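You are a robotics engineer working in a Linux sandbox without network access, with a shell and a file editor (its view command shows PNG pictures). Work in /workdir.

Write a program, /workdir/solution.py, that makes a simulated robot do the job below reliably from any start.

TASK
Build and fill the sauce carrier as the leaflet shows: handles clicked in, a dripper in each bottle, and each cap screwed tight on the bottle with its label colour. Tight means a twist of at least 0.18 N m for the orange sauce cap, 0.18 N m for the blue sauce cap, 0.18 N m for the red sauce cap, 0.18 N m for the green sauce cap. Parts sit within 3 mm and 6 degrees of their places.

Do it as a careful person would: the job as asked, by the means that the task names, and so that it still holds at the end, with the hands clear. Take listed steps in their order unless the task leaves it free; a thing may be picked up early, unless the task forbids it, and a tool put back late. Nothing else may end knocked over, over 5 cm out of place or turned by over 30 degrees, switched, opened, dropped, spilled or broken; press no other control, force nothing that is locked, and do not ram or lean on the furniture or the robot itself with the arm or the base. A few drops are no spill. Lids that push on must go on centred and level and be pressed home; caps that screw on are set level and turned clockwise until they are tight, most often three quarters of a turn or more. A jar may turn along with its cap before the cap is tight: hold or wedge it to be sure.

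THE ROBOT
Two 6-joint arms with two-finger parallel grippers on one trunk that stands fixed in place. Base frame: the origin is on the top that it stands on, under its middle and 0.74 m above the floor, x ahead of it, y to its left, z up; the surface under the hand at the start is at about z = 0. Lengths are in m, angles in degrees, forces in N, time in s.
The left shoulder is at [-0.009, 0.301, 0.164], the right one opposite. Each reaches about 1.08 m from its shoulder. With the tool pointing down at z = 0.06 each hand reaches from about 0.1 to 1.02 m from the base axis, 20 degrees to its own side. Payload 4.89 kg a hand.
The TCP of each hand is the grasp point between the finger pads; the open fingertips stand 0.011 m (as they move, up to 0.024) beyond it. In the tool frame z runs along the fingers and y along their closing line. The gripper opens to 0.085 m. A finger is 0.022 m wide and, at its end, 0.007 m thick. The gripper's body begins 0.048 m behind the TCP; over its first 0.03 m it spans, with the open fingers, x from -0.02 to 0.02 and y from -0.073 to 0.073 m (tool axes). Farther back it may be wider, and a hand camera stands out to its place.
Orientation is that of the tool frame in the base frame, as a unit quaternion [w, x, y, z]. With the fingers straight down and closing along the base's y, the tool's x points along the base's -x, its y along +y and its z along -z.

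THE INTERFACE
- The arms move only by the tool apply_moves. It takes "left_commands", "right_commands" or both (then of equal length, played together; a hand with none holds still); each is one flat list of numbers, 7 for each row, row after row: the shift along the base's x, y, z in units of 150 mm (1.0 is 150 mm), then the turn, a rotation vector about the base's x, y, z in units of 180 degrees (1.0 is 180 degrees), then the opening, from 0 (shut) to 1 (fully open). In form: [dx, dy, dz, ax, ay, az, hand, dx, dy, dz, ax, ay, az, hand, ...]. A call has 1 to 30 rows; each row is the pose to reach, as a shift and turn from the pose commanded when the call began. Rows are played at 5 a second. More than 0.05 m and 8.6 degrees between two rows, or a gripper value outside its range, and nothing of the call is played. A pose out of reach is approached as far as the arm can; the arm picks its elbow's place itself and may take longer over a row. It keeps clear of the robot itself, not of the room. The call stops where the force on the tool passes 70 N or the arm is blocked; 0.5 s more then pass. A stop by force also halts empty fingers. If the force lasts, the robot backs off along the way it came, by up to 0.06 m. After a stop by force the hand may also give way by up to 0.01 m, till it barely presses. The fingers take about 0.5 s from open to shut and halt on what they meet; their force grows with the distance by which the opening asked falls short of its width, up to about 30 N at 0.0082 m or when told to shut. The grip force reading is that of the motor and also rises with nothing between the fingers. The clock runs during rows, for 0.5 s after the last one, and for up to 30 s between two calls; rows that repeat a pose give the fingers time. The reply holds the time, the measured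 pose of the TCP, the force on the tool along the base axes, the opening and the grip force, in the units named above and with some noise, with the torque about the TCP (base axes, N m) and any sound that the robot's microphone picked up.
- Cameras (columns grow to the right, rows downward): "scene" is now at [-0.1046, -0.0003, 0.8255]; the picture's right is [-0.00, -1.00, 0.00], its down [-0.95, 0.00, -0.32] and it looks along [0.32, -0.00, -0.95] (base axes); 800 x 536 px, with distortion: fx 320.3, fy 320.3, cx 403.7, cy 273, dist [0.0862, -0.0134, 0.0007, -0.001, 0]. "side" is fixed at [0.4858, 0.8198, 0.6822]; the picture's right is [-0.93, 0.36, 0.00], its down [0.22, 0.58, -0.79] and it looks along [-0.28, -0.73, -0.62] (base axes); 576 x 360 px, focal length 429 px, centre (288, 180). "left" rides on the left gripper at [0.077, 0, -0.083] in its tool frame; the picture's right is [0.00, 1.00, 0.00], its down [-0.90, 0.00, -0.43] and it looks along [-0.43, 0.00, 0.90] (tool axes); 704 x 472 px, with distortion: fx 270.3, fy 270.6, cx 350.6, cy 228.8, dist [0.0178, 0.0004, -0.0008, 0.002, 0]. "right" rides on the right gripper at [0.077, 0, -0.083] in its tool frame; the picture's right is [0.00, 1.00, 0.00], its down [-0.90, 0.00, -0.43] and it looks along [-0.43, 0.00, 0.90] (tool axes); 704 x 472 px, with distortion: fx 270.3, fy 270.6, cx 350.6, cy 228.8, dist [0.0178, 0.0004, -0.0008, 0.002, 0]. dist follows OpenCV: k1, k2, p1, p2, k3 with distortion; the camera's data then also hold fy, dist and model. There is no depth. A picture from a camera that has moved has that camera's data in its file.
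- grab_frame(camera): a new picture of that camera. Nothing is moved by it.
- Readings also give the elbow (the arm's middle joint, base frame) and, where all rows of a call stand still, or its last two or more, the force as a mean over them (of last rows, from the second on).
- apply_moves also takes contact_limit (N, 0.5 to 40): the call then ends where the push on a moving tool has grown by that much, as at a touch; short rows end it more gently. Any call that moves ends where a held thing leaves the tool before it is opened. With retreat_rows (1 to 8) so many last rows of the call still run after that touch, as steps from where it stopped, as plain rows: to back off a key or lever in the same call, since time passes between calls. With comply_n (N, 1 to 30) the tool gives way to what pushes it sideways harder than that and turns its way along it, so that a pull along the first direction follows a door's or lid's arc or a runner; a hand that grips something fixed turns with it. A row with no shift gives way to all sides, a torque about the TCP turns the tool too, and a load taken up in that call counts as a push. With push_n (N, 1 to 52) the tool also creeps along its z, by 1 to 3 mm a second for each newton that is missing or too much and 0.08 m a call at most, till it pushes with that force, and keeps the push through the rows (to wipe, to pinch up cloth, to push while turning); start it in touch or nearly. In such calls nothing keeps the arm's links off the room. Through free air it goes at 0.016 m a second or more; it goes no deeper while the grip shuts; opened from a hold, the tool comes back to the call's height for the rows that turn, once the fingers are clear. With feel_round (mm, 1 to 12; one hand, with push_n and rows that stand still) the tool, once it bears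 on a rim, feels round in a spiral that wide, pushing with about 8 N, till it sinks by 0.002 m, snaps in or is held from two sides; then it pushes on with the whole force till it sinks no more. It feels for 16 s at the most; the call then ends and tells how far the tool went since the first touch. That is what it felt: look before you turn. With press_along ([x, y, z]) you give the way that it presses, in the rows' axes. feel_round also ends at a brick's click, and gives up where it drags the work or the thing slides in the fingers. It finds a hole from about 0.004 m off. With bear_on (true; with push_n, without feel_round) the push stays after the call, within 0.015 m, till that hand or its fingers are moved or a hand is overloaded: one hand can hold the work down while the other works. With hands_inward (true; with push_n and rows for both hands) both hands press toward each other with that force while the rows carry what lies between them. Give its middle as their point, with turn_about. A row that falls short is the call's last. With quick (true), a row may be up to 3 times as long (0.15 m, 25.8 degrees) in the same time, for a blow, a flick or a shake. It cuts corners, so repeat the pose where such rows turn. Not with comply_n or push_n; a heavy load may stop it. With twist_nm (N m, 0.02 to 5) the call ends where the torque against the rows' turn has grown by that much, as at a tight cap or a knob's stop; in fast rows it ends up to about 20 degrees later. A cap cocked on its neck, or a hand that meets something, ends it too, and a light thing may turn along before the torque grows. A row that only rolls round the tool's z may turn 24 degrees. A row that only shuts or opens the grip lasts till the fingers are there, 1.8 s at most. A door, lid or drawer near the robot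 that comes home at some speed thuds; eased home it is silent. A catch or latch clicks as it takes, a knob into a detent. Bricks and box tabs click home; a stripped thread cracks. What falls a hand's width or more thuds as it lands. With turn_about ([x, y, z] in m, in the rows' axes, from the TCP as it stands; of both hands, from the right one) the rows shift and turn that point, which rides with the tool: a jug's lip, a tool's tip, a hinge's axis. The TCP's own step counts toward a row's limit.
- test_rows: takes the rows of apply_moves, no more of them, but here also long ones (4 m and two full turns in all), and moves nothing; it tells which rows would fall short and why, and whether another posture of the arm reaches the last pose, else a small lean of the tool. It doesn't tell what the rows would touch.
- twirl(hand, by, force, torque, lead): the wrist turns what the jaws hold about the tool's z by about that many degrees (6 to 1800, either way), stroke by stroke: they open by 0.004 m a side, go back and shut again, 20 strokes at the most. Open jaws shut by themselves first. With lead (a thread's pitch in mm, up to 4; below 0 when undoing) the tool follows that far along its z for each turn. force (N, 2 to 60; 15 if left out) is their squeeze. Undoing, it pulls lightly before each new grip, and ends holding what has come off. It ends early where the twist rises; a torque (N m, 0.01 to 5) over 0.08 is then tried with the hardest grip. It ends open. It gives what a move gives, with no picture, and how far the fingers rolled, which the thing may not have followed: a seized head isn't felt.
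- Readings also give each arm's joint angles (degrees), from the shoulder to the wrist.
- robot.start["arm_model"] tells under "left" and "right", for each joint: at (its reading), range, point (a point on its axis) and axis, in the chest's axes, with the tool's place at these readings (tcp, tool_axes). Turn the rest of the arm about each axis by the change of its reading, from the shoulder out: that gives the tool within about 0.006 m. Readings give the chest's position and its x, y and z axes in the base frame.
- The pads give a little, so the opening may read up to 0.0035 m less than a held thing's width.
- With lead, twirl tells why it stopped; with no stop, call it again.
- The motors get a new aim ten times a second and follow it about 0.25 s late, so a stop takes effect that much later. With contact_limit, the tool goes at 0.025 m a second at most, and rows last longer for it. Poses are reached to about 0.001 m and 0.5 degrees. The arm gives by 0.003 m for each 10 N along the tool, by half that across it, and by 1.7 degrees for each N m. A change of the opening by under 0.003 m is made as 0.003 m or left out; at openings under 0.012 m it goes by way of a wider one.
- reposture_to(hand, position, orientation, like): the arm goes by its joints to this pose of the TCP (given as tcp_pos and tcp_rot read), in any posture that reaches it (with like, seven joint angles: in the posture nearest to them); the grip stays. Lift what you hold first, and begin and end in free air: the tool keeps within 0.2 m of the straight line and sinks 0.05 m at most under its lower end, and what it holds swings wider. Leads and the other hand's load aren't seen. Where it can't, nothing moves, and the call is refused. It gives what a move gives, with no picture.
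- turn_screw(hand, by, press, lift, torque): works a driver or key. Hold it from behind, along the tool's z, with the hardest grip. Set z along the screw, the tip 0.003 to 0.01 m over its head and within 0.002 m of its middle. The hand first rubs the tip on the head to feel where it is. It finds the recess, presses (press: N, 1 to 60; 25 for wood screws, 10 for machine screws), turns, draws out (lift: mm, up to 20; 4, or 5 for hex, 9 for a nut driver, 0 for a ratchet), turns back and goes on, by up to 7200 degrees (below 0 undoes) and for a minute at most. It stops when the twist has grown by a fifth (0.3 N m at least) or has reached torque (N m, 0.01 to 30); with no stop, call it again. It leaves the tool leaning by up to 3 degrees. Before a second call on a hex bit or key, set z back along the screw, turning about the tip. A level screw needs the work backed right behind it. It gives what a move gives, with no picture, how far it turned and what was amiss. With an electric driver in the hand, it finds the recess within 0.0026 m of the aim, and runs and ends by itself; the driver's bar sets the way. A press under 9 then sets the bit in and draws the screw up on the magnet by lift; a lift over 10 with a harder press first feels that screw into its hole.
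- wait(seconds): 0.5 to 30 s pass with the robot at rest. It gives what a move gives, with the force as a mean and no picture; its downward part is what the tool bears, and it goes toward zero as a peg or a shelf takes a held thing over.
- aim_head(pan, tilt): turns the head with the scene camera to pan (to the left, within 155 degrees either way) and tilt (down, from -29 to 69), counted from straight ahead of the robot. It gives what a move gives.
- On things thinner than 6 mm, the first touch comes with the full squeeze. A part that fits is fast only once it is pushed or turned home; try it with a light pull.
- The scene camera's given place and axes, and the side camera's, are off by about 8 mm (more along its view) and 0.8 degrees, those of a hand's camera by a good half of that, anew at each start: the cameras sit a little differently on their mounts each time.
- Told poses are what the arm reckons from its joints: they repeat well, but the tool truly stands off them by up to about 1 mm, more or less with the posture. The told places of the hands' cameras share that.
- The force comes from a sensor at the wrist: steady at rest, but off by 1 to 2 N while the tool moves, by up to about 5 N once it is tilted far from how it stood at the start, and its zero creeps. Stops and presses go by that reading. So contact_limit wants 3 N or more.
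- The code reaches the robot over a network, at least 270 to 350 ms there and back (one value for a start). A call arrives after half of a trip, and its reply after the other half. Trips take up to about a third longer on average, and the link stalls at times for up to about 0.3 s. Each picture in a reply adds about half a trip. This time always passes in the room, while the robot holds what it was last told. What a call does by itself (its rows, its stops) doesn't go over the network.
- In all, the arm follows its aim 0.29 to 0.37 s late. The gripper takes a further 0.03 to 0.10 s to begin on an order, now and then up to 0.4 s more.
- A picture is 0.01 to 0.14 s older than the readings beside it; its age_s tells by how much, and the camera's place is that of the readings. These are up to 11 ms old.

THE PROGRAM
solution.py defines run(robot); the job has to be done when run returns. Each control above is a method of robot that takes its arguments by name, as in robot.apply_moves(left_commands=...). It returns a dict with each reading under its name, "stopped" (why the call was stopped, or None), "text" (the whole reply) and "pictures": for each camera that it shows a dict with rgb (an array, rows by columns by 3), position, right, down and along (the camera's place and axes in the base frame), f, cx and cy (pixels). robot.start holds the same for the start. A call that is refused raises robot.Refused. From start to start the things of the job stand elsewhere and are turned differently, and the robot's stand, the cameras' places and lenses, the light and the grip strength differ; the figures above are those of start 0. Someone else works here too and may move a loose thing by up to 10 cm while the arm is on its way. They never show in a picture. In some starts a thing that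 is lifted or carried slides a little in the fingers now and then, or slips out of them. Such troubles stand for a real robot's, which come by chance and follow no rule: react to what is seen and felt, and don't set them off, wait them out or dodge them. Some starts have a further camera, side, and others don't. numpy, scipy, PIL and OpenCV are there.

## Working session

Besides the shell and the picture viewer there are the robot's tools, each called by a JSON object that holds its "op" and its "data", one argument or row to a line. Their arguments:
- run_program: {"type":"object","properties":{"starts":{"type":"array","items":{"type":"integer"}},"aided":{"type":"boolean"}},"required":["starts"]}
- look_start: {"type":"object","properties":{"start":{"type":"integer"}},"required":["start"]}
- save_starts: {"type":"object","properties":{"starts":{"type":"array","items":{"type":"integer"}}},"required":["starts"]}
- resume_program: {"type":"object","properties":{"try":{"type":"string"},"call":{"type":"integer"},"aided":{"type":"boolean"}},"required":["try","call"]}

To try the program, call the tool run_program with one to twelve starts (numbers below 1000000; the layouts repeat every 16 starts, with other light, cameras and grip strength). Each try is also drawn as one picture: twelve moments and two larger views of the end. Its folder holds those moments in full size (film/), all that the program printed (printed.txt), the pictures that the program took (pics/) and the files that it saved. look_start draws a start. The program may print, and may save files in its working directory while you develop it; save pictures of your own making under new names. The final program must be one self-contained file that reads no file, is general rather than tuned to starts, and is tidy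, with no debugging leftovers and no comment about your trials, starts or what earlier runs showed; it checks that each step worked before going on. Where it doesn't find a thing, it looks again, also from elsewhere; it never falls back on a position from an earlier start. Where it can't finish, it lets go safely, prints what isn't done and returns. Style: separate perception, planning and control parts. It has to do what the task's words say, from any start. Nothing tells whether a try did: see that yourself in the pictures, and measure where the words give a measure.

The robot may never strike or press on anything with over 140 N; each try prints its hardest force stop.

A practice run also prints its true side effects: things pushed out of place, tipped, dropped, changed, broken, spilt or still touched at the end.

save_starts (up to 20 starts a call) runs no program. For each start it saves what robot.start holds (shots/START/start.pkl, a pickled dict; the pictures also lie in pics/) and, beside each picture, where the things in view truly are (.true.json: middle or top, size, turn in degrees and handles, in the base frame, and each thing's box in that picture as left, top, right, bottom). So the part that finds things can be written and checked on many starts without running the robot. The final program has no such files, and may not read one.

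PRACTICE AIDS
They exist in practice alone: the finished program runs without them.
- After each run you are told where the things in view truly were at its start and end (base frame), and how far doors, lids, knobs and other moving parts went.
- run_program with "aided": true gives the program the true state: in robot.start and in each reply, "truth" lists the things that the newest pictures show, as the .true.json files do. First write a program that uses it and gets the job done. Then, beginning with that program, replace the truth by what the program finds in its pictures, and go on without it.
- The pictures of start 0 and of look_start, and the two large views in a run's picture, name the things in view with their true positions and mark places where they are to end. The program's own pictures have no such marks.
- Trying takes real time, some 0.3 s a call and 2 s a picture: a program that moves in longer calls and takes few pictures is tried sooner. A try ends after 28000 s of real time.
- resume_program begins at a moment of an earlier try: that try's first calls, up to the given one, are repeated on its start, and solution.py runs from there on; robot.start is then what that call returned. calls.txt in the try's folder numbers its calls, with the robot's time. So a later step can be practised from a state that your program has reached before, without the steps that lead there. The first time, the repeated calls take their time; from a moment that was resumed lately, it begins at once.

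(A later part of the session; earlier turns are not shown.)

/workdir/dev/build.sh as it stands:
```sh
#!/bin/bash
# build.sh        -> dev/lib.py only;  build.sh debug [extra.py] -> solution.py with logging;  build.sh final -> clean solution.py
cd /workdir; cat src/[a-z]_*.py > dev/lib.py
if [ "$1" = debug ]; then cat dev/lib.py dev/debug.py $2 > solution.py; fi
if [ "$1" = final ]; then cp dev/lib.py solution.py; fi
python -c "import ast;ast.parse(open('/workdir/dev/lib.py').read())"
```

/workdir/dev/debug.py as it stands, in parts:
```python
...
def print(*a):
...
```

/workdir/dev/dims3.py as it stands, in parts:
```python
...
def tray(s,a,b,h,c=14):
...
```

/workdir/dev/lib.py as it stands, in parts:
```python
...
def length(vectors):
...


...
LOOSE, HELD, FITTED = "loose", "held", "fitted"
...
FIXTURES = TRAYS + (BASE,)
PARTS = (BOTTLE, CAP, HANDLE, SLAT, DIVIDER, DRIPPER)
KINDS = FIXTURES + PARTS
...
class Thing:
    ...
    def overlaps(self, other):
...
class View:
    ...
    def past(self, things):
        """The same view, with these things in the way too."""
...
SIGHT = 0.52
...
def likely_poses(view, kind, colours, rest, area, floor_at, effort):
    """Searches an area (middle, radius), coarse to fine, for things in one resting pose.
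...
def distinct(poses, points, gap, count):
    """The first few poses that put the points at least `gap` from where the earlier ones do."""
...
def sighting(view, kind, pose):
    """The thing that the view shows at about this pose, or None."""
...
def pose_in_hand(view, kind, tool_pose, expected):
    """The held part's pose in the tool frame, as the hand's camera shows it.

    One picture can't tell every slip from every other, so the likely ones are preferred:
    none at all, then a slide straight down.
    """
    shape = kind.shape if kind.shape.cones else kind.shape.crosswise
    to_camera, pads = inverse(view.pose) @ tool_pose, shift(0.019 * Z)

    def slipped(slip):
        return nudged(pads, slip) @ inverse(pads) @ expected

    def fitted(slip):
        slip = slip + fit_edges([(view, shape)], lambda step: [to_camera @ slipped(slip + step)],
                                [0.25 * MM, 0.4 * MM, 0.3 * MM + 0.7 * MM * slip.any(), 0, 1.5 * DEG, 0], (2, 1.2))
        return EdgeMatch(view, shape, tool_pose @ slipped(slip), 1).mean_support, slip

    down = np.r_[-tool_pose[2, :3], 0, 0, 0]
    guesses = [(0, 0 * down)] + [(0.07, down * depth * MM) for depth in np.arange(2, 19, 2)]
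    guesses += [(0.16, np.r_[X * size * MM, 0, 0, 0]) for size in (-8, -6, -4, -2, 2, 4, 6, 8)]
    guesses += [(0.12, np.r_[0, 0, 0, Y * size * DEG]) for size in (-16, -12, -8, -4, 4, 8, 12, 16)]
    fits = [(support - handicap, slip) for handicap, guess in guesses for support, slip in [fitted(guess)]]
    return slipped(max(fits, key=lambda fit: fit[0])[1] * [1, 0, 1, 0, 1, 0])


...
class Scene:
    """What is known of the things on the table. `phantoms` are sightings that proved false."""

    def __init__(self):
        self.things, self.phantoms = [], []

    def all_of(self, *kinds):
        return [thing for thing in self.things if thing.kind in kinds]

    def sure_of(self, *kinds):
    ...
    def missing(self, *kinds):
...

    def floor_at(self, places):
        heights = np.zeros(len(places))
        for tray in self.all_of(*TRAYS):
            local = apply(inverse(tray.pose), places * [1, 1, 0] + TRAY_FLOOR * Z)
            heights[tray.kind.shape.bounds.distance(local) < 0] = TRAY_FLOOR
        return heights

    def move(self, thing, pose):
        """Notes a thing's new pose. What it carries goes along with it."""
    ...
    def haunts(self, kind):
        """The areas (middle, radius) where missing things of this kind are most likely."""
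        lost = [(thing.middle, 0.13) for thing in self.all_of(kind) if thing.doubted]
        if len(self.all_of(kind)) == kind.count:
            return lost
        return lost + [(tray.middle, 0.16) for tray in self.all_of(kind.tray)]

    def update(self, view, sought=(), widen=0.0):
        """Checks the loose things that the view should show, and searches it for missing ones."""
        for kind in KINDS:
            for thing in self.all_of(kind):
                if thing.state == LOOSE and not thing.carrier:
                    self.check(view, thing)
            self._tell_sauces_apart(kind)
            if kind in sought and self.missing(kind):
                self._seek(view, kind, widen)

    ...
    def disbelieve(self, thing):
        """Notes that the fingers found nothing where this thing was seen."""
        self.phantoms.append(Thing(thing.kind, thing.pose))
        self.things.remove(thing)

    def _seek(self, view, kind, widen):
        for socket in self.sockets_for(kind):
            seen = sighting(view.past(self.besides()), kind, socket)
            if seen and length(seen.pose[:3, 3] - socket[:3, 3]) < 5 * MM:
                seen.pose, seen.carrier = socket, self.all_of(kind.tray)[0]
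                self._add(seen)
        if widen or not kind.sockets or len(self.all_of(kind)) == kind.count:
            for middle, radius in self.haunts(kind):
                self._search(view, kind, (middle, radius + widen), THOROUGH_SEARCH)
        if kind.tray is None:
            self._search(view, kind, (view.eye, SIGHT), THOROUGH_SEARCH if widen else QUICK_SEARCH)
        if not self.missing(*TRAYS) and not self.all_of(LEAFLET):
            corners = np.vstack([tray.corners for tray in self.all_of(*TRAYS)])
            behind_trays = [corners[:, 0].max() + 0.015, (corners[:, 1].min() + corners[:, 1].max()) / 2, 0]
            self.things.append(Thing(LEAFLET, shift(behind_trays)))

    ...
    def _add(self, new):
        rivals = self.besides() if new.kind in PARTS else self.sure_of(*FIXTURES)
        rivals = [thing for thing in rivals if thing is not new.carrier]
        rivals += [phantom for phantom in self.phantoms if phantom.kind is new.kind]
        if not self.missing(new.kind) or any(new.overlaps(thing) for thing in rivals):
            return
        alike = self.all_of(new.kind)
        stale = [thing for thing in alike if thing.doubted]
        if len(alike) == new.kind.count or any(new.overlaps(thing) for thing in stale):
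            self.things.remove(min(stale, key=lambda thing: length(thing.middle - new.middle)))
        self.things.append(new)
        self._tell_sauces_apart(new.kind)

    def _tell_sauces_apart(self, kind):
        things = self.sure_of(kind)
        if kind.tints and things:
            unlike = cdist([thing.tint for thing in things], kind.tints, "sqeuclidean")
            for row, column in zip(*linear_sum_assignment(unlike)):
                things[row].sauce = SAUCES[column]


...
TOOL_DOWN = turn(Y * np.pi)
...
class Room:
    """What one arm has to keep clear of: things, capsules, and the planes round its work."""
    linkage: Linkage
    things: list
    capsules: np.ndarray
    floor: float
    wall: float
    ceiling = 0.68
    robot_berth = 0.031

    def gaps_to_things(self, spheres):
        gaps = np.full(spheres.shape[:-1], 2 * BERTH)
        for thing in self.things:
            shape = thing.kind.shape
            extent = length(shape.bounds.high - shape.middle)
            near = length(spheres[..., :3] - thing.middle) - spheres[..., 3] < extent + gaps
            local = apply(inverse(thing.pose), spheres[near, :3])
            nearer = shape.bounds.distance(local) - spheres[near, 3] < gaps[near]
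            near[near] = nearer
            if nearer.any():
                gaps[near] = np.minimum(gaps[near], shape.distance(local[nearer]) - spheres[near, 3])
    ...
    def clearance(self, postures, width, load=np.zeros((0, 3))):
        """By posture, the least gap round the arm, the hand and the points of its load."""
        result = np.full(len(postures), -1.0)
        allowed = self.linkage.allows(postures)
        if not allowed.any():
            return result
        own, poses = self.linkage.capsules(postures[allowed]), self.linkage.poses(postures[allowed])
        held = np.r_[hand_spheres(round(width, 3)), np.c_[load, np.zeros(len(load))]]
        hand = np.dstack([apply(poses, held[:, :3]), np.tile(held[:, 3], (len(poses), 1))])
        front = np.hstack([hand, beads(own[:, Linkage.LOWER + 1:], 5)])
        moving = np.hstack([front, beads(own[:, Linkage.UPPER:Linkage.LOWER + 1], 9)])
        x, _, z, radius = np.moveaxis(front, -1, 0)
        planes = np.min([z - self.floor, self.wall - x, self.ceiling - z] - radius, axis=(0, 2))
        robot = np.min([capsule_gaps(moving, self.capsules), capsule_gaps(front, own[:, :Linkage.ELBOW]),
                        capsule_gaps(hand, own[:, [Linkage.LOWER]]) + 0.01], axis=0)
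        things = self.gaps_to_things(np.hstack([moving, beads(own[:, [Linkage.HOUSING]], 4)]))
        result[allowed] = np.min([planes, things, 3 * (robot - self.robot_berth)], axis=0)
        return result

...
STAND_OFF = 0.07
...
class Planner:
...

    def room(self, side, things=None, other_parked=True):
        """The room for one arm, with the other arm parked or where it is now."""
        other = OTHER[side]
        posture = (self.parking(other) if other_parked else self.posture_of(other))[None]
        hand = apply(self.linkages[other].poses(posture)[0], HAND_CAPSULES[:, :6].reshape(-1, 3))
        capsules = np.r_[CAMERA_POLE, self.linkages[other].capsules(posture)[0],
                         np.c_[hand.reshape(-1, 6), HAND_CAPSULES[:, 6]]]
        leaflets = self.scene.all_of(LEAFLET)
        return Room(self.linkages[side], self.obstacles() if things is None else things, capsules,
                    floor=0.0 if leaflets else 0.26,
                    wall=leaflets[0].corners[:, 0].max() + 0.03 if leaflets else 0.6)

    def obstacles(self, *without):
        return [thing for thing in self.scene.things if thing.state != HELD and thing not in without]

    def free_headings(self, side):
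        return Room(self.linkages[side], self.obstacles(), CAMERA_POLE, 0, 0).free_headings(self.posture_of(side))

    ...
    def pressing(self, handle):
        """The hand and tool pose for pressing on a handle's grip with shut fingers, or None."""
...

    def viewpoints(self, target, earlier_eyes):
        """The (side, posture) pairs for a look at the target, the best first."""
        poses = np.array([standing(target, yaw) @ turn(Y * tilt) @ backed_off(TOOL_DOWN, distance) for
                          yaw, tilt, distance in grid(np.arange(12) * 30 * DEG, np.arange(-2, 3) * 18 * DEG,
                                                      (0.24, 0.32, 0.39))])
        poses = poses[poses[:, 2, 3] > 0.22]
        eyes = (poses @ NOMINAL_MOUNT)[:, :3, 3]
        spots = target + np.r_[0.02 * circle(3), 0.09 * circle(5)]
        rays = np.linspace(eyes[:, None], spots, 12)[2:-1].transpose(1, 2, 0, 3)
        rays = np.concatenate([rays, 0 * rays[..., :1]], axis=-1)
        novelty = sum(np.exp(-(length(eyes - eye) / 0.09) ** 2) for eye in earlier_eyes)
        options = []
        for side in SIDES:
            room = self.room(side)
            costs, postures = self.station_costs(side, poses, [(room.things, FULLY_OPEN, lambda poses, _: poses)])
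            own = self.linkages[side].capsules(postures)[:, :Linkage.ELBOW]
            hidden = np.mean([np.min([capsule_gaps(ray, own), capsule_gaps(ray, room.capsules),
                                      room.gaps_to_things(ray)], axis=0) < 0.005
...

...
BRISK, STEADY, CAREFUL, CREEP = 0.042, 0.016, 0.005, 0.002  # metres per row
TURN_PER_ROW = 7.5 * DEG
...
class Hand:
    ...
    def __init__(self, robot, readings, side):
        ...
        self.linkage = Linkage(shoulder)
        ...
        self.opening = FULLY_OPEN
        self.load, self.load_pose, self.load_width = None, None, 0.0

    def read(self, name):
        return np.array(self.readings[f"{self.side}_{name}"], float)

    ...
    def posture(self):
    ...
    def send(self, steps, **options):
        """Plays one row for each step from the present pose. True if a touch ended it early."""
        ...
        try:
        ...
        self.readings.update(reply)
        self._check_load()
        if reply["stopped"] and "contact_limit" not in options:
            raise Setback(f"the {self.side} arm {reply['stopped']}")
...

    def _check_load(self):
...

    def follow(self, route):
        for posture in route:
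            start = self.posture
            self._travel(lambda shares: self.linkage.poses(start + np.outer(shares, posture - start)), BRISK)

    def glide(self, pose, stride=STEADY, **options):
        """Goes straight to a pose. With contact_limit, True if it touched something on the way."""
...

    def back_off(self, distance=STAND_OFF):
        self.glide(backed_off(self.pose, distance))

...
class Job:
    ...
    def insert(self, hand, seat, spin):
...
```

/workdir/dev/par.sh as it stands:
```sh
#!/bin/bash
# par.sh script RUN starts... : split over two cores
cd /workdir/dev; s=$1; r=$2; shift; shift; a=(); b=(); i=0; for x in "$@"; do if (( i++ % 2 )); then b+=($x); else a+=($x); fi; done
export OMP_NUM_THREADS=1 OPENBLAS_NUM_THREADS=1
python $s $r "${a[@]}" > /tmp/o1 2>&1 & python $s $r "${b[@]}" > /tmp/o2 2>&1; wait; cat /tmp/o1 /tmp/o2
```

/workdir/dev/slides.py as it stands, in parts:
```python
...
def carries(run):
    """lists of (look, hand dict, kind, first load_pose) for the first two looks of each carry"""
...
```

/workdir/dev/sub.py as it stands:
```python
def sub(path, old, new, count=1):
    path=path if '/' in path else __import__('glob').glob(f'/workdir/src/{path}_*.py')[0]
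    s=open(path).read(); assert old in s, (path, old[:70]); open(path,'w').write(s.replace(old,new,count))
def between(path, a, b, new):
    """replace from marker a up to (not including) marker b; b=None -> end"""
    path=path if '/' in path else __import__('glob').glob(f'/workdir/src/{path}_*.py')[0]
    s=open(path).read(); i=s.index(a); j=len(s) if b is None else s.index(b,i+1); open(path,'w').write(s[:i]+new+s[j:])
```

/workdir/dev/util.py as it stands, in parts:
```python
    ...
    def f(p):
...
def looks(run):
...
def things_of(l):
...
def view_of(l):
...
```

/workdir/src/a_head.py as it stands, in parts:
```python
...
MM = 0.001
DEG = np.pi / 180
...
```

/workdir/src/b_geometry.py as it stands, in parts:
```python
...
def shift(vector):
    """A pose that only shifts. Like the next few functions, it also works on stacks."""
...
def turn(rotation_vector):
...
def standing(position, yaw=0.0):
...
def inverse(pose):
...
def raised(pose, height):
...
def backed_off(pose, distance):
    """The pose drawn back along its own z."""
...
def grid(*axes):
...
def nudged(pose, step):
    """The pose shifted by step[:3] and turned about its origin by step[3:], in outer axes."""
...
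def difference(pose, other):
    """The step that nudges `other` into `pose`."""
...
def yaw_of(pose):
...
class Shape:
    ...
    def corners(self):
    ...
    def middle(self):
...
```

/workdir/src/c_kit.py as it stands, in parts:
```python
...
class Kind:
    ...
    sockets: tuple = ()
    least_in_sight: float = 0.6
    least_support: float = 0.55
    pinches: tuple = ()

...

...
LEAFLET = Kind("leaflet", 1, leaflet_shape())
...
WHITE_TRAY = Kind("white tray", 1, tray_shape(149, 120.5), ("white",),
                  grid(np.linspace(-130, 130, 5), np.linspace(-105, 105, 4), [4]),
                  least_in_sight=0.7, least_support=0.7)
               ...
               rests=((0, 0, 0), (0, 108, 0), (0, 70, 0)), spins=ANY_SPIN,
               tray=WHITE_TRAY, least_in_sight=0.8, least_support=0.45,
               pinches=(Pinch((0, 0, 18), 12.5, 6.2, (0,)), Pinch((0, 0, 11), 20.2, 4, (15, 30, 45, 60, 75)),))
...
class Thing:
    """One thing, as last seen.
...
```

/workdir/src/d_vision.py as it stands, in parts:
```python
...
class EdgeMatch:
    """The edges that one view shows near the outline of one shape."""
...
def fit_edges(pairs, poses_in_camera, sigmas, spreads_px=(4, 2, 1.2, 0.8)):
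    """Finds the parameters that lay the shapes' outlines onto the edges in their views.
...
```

```bash
cd /workdir && cat > dev/stats.py <<'E'
import sys,re,glob
for d in sorted(glob.glob(f'/workdir/runs/{sys.argv[1]}_start*'),key=lambda d:int(d.split('start')[-1])):
    o=[];last=''
    for line in open(d+'/log.txt'):
        w=line.split()
        if len(w)<3: continue
        if w[2]=='insert': o.append(' '+re.search(r'(slat|divider|bottle|dripper|cap|handle)',line).group(1)[:2])
        elif w[2]=='set_down': o.append(' SET')
        elif w[2] in('screw_on','click_in','centre','inspect'): o.append(' '+w[2][:3].upper())
        elif w[2]=='lower_load' and w[3]=='->': 
            v=float(w[4])*1000; o.append('' if abs(v)<1.5 else f'({v:.0f})')
        elif w[2]=='PRINT': o.append(f' !{w[0]}')
        if w[0].isdigit(): last=w[1]
    print(d.split('_')[-1],''.join(o),'t',last)
E
python dev/stats.py 016
```

```text
start1  sl sl !80 SET sl !106 SET(6)(5)(6)(5) sl !152 SET sl !182 SET !195 t 394
start2  !8 t 15
start3  sl sl di di di !112 SET(10)(10)(11)(10) di bo bo bo bo dr(2) dr(4)(4)(4)(4)(4)(4)(4)(-4) SET dr dr(4)(4)(4)(4)(4)(4)(4)(-5) ca(20)(20)(-2) SCR !536 SCR !560 SCR !588 SCR !612 !612 t 1241
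start5  !52 sl(29)(28)(28)(29)(30)(28)(28)(28)(29)(29)(30)(28)(28)(28) !140 SET(4)(4)(4)(4)(4)(4)(4)(4)(4)(4)(4)(4)(4)(4) !213 t 411
start7  sl sl !63 SET sl !89 SET sl !115 SET sl !145 SET !159 t 361
start8  sl sl(50) di di di bo bo bo bo dr dr dr(4)(4)(4)(4)(4)(4)(4)(4)(4)(4)(4)(4)(4)(4) !336 SET(-4) dr(3)(3)(3) dr(4)(4)(4)(4)(4)(4)(4)(4)(4)(4)(4)(4)(4)(4) !476 SET(-4) dr(5)(5)(5)(5)(5)(5)(-4) ca(21)(20)(-2) SCR !590 SCR !615 SCR !639 SCR !663 !663 t 1291
start10  sl sl di(26)(26)(26)(26)(25)(25)(25)(25)(25)(26)(25)(25)(25)(25) !157 SET(-2) di di di !223 SET di !252 SET di !278 SET di !304 SET !318 t 594
start11  !75 t 270
start12  sl(33)(29)(28)(28)(29)(28)(29)(30)(30)(28)(28)(29)(29)(29) !135 SET(10)(10)(10)(9)(9)(9)(9)(9)(9)(9)(9)(9)(9)(9) !209 t 350
start13  sl(53)(38)(38)(38)(36)(37)(32)(34)(33)(29)(31)(28)(28)(22) !121 SET sl sl !165 SET(5)(4)(4)(4)(4)(4)(4)(3)(2) sl !229 SET(4)(4)(3)(4)(4)(4)(4)(-2) !287 sl !301 SET(4)(4)(4)(4)(4)(4)(5)(4)(4)(4)(4)(4)(4)(4) !382 t 652
start14  sl sl di di di bo bo bo bo dr(4)(4)(4)(4)(4)(4)(4)(4)(4)(4)(4)(4)(4)(4) !286 SET(-4) dr(3) dr(2) dr(4)(4)(4)(4)(4)(4)(4)(4)(4)(4)(4)(4)(4)(4) !438 SET(-4) dr(4)(4)(4)(4)(4)(4)(4)(4)(4)(4)(4)(4)(4)(4) !553 SET(-4) dr(5)(5)(5)(5)(5)(5)(5)(5)(5)(5)(5)(5)(5)(4) !657 SET(-4) dr(3)(3) dr(3)(3)(3)(3) ca(9)(-3) SCR !775 SCR !800 SCR !825 SCR !853 !853 t 1609
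start15  sl(28)(28)(28)(28)(28)(28)(28)(28)(28)(28)(29)(28)(27)(27) !126 SET(4)(4)(4)(4)(4)(4)(4)(2) sl(26)(26)(26)(26)(26)(26)(27)(26)(26)(26)(26)(26)(26)(26) !256 SET(4)(4) sl(29)(28)(29)(29)(29)(28)(29)(29)(29)(29)(29)(28)(28)(28) !371 SET(5)(5)(5)(5)(5)(8)(8)(8)(8)(8)(8)(8)(8)(8) !446 t 762
```

```bash
cd /workdir && dev/build.sh && cat > dev/t_inhand2.py <<'E'
from util import *
from slides import carries,true_of
def raw(view, kind, tool_pose, expected):
    shape = kind.shape if kind.shape.cones else kind.shape.crosswise
    to_camera, pads = inverse(view.pose) @ tool_pose, shift(0.019 * Z)
    def slipped(slip): return nudged(pads, slip) @ inverse(pads) @ expected
    def fitted(slip):
        slip = slip + fit_edges([(view, shape)], lambda step: [to_camera @ slipped(slip + step)],
                                [0.25 * MM, 0.4 * MM, 0.3 * MM + 0.3 * MM * slip.any(), 0, 1.5 * DEG, 0], (2, 1.2))
        return EdgeMatch(view, shape, tool_pose @ slipped(slip), 1).mean_support, slip
    down = np.r_[-tool_pose[2, :3], 0, 0, 0]
    G=[[0*down],[down*d*MM for d in np.arange(2,15,2)],[np.r_[X*s*MM,0,0,0] for s in (-6,-4,-2,2,4,6)],[np.r_[0,0,0,Y*s*DEG] for s in (-12,-8,-4,4,8,12)]]
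    return [max((fitted(g) for g in gs),key=lambda f:f[0]) for gs in G]
for s in sys.argv[2:]:
    run=f'{sys.argv[1]}_start{s}'
    for c in carries(run):
        for l,h,k,first in c:
            v=view_of(l); r=raw(v,k,h['pose'],first)
            # simulated 5 mm slide: believe the part 5 mm higher
            r2=raw(v,k,h['pose'],shift(h['pose'][2,:3]*5*MM)@first)
            print(k.name,s,l['n'],*[f'{x[0]:.2f}' for x in r],f'{r[1][1][2]*1000:.1f}',*[f'{x[0]:.2f}' for x in r2],f'{r2[1][1][2]*1000:.1f}')
E
time dev/par.sh t_inhand2.py 016 1 3 5 7 8 10 12 13 14 15 > /tmp/ih.txt; python - <<'E'
import numpy as np
np.set_printoptions(precision=2,suppress=True,linewidth=200)
L=[l.split() for l in open('/tmp/ih.txt')]
for k in ('slat','divider','bottle','dripper','cap'):
    A=np.array([[float(x) for x in l[3:]] for l in L if l[0]==k]); q=[0,10,50,90,100]
    print(k,len(A),'null',np.percentile(A[:,0],q))
    for n,i in (('z',1),('x',2),('pitch',3)): print('   false gain',n,np.percentile(A[:,i]-A[:,0],[50,90,97,100]))
    print('   true gain z',np.percentile(A[:,6]-A[:,5],q),' z over x/pitch',np.percentile(A[:,6]-A[:,7:9].max(1),q),'depth',np.percentile(A[:,9],q))
E
```

```text
slat 56 null [0.24 0.4  0.56 0.65 0.71]
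   false gain z [0.01 0.07 0.2  0.34]
   false gain x [-0.07  0.03  0.06  0.18]
   false gain pitch [-0.1   0.04  0.07  0.09]
   true gain z [0.13 0.23 0.33 0.43 0.62]  z over x/pitch [0.04 0.09 0.16 0.3  0.51] depth [ 3.9   4.45  5.25 13.65 14.3 ]
divider 34 null [0.06 0.25 0.5  0.59 0.61]
   false gain z [-0.01  0.06  0.14  0.18]
   false gain x [-0.12  0.21  0.3   0.4 ]
   false gain pitch [-0.01  0.06  0.19  0.23]
   true gain z [0.02 0.1  0.29 0.46 0.58]  z over x/pitch [-0.19 -0.09  0.09  0.22  0.41] depth [ 2.3   4.2   5.6   5.97 12.  ]
bottle 24 null [0.52 0.54 0.62 0.69 0.74]
   false gain z [0.   0.02 0.02 0.03]
   false gain x [-0.01  0.02  0.03  0.03]
   false gain pitch [0.   0.01 0.02 0.02]
   true gain z [0.13 0.14 0.18 0.24 0.27]  z over x/pitch [0.   0.01 0.05 0.1  0.12] depth [4.3  4.72 5.5  6.27 8.1 ]
dripper 38 null [0.44 0.47 0.54 0.58 0.61]
   false gain z [0.   0.01 0.02 0.02]
   false gain x [0.06 0.09 0.1  0.11]
   false gain pitch [0.02 0.1  0.15 0.15]
   true gain z [0.16 0.23 0.32 0.38 0.46]  z over x/pitch [-0.16 -0.06  0.01  0.07  0.12] depth [3.  3.1 4.2 5.2 6.4]
cap 6 null [0.56 0.58 0.66 0.71 0.73]
   false gain z [0.07 0.1  0.12 0.12]
   false gain x [0.11 0.16 0.17 0.17]
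   false gain pitch [0.02 0.05 0.06 0.06]
   true gain z [0.07 0.13 0.31 0.4  0.44]  z over x/pitch [0.05 0.08 0.2  0.25 0.28] depth [6.2 6.2 6.8 7.3 7.3]
real	0m37.379s
user	1m6.398s
sys	0m0.536s
```

```bash
cd /workdir && python - <<'E'
import sys; sys.path.insert(0,'dev')
from sub import *
sub('e','0.3 * MM + 0.7 * MM * slip.any(), 0, 1.5','0.4 * MM, 0, 1.5')
sub('e','(0.07, down','(0.13, down'); sub('e','[(0.16, np','[(0.22, np'); sub('e','[(0.12, np','[(0.18, np')
E
dev/build.sh; cat dev/t_scene.py | head -40; cat > dev/t_thr.py <<'E'
"""support of true and false candidates, per kind, on the looks of a run"""
from util import *
import lib
for k in KINDS: k.old=k.least_support; k.least_support=0.25
out=[]
for s in sys.argv[2:]:
    run=f'{sys.argv[1]}_start{s}'; L=looks(run)
    full=next((i for i,l in enumerate(L) if len(l['things'])>=23),None)
    if full is None: continue
    for i,l in enumerate(L):
        if (i>full and i%4) or l['file'] is None: continue
        T=things_of(L[max(i,full)]); v=view_of(l); sc=Scene(); sc.things=T
        for k in KINDS:
            # others known only as they would be at that time
            known=[t for t in (T if i>=full else things_of(L[i+1])) if t.kind is not k or t.state!=LOOSE]
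            cv=v.past(known); mine=[t for t in T if t.kind is k]
            fl=sc.floor_at if k in PARTS else lambda p:np.zeros(len(p))
            c=[]
            for t in mine:
                if t.state==LOOSE and length(t.middle-v.eye)<SIGHT:
                    m=EdgeMatch(cv,k.shape,t.pose,1)
                    if m.in_sight>=k.least_in_sight:
                        x=sighting(cv,k,t.pose); out.append((k.name,1,s,l['n'],x.support if x else 0,EdgeMatch(cv,k.shape,x.pose,1).mean_support if x else 0,length(t.middle-v.eye),0,m.weights.sum()))
            for r,rest in enumerate(k.resting_poses):
                area=(v.eye,SIGHT) if k.tray is None else (sc.all_of(k.tray)[0].middle,.25)
                P=likely_poses(cv,k,k.colours,rest,area,fl,4e5)
                for spot in distinct(P,[k.shape.middle],.02,k.count+3):
                    x=sighting(cv,k,spot)
                    if x and not any(length(x.middle-t.middle)<.012 and x.upright==t.upright for t in mine) and not any(x.overlaps(t) for t in known if (k in PARTS or t.kind in FIXTURES)):
                        out.append((k.name,-1 if any(x.overlaps(t) for t in mine) else 0,s,l['n'],x.support,EdgeMatch(cv,k.shape,x.pose,1).mean_support,length(x.middle-v.eye),r,x.extent,*(x.middle*1000).round()))
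for o in out: print(*[f'{x:.2f}' if isinstance(x,(float,np.floating)) else x for x in o])
E
time dev/par.sh t_thr.py 016 1 3 5 7 8 10 12 13 14 15 > /tmp/thr.txt; cat > dev/t_thr2.py <<'E'
import numpy as np
np.set_printoptions(precision=2,suppress=True,linewidth=200)
L=[l.replace(' tray','_tray').split() for l in open('/tmp/thr.txt')]
for k in dict.fromkeys(l[0] for l in L):
    for lab,nm in (('1','true'),('0','false'),('-1','alias')):
        A=np.array([[float(x) for x in l[4:9]] for l in L if l[0]==k and l[1]==lab])
        if not len(A): continue
        if lab=='1': print(k,len(A),'worst',np.percentile(A[:,0],[10,25,50,75]),'mean',np.percentile(A[:,1],[10,25,50,75]))
        else: print('    ',nm,len(A),'worst',np.sort(A[:,0])[::-1][:8],'mean',np.sort(A[:,1])[::-1][:8])
E
python dev/t_thr2.py
```

```text
from util import *
for s in map(int,sys.argv[1:]):
    truth,V=dataset(s); T=true_things(truth); S=Scene(); ts=[]
    for v in V:
        t0=time.time(); S.update(v,KINDS); ts.append((round(time.time()-t0,1),len(S.besides())))
    print('start',s,ts,'missing',[k.name for k in S.missing(*KINDS)])
    out=[]
    for t in S.things:
        c=[o for o in T if o.kind is t.kind]
        if c:
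            o=min(c,key=lambda o:length(o.middle-t.middle)); d=(t.middle-o.middle)*1000
            if length(d[:2])<2.5 and o.sauce==t.sauce and not t.doubted and t.kind is not BASE: continue
            out.append(f'{t.kind.name} {t.sauce}/{o.sauce} d{d.round(1)} yaw{wrapped(yaw_of(t.pose)-yaw_of(o.pose))/DEG:.1f} s{t.support:.2f} up{t.pose[2,2]:.1f} {t.tint} {"DOUBT"*int(t.doubted)}')
        else: out.append(f'{t.kind.name} {(t.pose[:3,3]*1000).round()} {yaw_of(t.pose)/DEG:.1f} s{t.support:.2f}')
    print('   '+'\n   '.join(out))
Still running in the background as job /tmp/bash_jobs.1000/48abc04fab01 (pid 5746).
```

```bash
cd /workdir
python - <<'E'
import sys; sys.path.insert(0,'dev')
from sub import *
# ---- Room floor
sub('f','''    """What one arm has to keep clear of: things, capsules, and the planes round its work."""
    linkage: Linkage
    things: list
    capsules: np.ndarray
    floor: float
    wall: float
    ceiling = 0.68
''','''    """What one arm has to keep clear of: things, capsules, and the planes round its work.

    Only the `strip` of the table (from y, to y) is known; elsewhere the hand stays high.
    """
    linkage: Linkage
    things: list
    capsules: np.ndarray
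    strip: tuple = (0, 0)
    wall: float = 0.6
    ceiling = 0.68
    unknown_height = 0.27
''')
sub('f','''        x, _, z, radius = np.moveaxis(front, -1, 0)
        planes = np.min([z - self.floor,''','''        x, y, z, radius = np.moveaxis(front, -1, 0)
        floor = np.where((self.strip[0] < y) & (y < self.strip[1]), 0, self.unknown_height)
        planes = np.min([z - floor,''')
between('g','''        leaflets = self.scene.all_of(LEAFLET)
        return Room(''','''    def obstacles''','''        room = Room(self.linkages[side], self.obstacles(), capsules)
        for leaflet in self.scene.all_of(LEAFLET):
            room.strip, room.wall = leaflet.middle[1] + np.array([-0.8, 0.8]), leaflet.corners[:, 0].max() + 0.03
        return room

''')
sub('g','def room(self, side, things=None, other_parked=True)','def room(self, side, other_parked=True)')
sub('g','CAMERA_POLE, 0, 0).free','CAMERA_POLE).free')
between('g','''    def viewpoints(''','''        eyes = (poses @''','''    def viewpoints(self, target, nearest, earlier_eyes):
        """The (side, posture) pairs for a look at the target, the best first."""
        poses = np.array([standing(target, yaw) @ turn(Y * tilt) @ backed_off(TOOL_DOWN, distance) for
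                          yaw, tilt, distance in grid(np.arange(12) * 30 * DEG, np.arange(-2, 3) * 18 * DEG,
                                                      nearest + np.array([0, 0.08, 0.15]))])
        poses = poses[poses[:, 2, 3] > 0.92 * nearest]
''')
# ---- kit
sub('c','''    least_in_sight: float = 0.6
''','''    viewing_distance: float = 0.24
    least_in_sight: float = 0.6
''')
sub('c','tray=WHITE_TRAY, least_in','tray=WHITE_TRAY, viewing_distance=0.12, least_in')
# ---- scene
sub('e','''    def floor_at(self''','''    def lacking(self, *kinds):
        """The missing kinds that hold up the work: where parts are all alike, one at hand will do."""
        return [kind for kind in self.missing(*kinds)
                if kind.tints or not any(thing.state == LOOSE for thing in self.sure_of(kind))]

    def floor_at(self''')
between('e','''        lost = [(thing.middle, 0.13)''','''    def update''','''        return ([(thing.middle, 0.13) for thing in self.all_of(kind) if thing.doubted]
                + [(tray.middle, 0.16) for tray in self.all_of(kind.tray)])

''')
sub('e','def update(self, view, sought=(), widen=0.0)','def update(self, view, widen=0.0)')
sub('e','if kind in sought and self.missing(kind)','if self.missing(kind)')
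sub('e','''        self.phantoms.append(Thing(thing.kind, thing.pose))
        self.things.remove(thing)
''','''        self.phantoms.append(Thing(thing.kind, thing.pose))
        thing.doubted = True
''')
sub('e','if widen or not kind.sockets or len(self.all_of(kind)) == kind.count:','if widen or not kind.sockets or any(thing.doubted for thing in self.all_of(kind)):')
between('e','''        rivals = [thing for thing in rivals if thing is not new.carrier]''','''    def _tell_sauces''','''        if (not self.missing(new.kind) or any(new.overlaps(thing) for thing in rivals if thing is not new.carrier)
                or sum(old.kind is new.kind and length(old.middle - new.middle) < 0.008 for old in self.phantoms) > 1):
            return
        alike = self.all_of(new.kind)
        stale = [thing for thing in alike if thing.doubted]
        if len(alike) == new.kind.count or any(new.overlaps(thing) for thing in stale):
            old = min(stale, key=lambda thing: length(thing.middle - new.middle))
            self.move(old, new.pose)
            vars(old).update(vars(new))
        else:
            self.things.append(new)
        self._tell_sauces_apart(new.kind)

''')
sub('e','`phantoms` are sightings that proved false.','`phantoms` are sightings that a grasp belied.')
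# ---- hand
sub('h','''        self.load, self.load_pose, self.load_width = None, None, 0.0
''','''        self.load, self.load_pose, self.load_width = None, None, 0.0
        self.among_things = False
        self.snaps_heard = 0
''')
sub('h','''        self._check_load()
        if reply''','''        self.among_things |= "contact_limit" in options
        self.snaps_heard += any(sound in str(reply.get("heard")) for sound in ("snap", "click"))
        self._check_load()
        if reply''')
sub('h','''    def follow(self, route):
''','''    def follow(self, route):
        self.among_things = False
''')
between('h','''    def back_off(self''',None,'''    def back_off(self):
        self.send(np.linspace(0, difference(backed_off(self.pose, STAND_OFF), self.pose), 6)[1:])
        self.among_things = False

    def touch_down(self, reach):
        """Goes down, by this much at most, till the tool or its load bears on something."""
        return self.glide(raised(self.pose, -reach), CREEP, contact_limit=5)

    def press(self, force):
        """Presses down on what the tool touches, and keeps pressing."""
        self.send(np.zeros((8, 6)), push_n=force, press_along=[0, 0, -1], bear_on=True)

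    def ease_off(self, sideways=(0, 0)):
        """Ends a hard press, in which the arm has sprung back by about 0.02 m and given way sideways."""
        self.send(np.linspace(0, np.r_[sideways, 0.022, 0, 0, 0], 6)[1:])

    def spin_to(self, spin, point, per_row=TURN_PER_ROW, **options):
        """Turns the upright tool to this spin, keeping it at the point, or over it while it pushes."""
        for remaining_calls in range(int(abs(spin - self.posture[5]) // (170 * DEG)) + 1, 0, -1):
            angle = (spin - self.posture[5]) / remaining_calls
            height = self.height if "push_n" in options else point[2]
            upright = standing(np.r_[point[:2], height], yaw_of(self.pose @ TOOL_DOWN)) @ TOOL_DOWN
            angles = np.linspace(0, angle, int(abs(angle) / per_row) + 2)
            self.send([difference(pose, self.pose) for pose in upright @ turn(np.outer(angles, -Z))], **options)
''')
E
grep -rn "heard" runs/012_start3/printed.txt | head -3 | cut -c1-300; cat /tmp/bash_jobs.1000/48abc04fab01/stdout | tail -40
```

```text
from util import *
for s in map(int,sys.argv[1:]):
    truth,V=dataset(s); T=true_things(truth); S=Scene(); ts=[]
    for v in V:
        t0=time.time(); S.update(v,KINDS); ts.append((round(time.time()-t0,1),len(S.besides())))
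    print('start',s,ts,'missing',[k.name for k in S.missing(*KINDS)])
    out=[]
    for t in S.things:
        c=[o for o in T if o.kind is t.kind]
        if c:
            o=min(c,key=lambda o:length(o.middle-t.middle)); d=(t.middle-o.middle)*1000
            if length(d[:2])<2.5 and o.sauce==t.sauce and not t.doubted and t.kind is not BASE: continue
            out.append(f'{t.kind.name} {t.sauce}/{o.sauce} d{d.round(1)} yaw{wrapped(yaw_of(t.pose)-yaw_of(o.pose))/DEG:.1f} s{t.support:.2f} up{t.pose[2,2]:.1f} {t.tint} {"DOUBT"*int(t.doubted)}')
        else: out.append(f'{t.kind.name} {(t.pose[:3,3]*1000).round()} {yaw_of(t.pose)/DEG:.1f} s{t.support:.2f}')
    print('   '+'\n   '.join(out))
```

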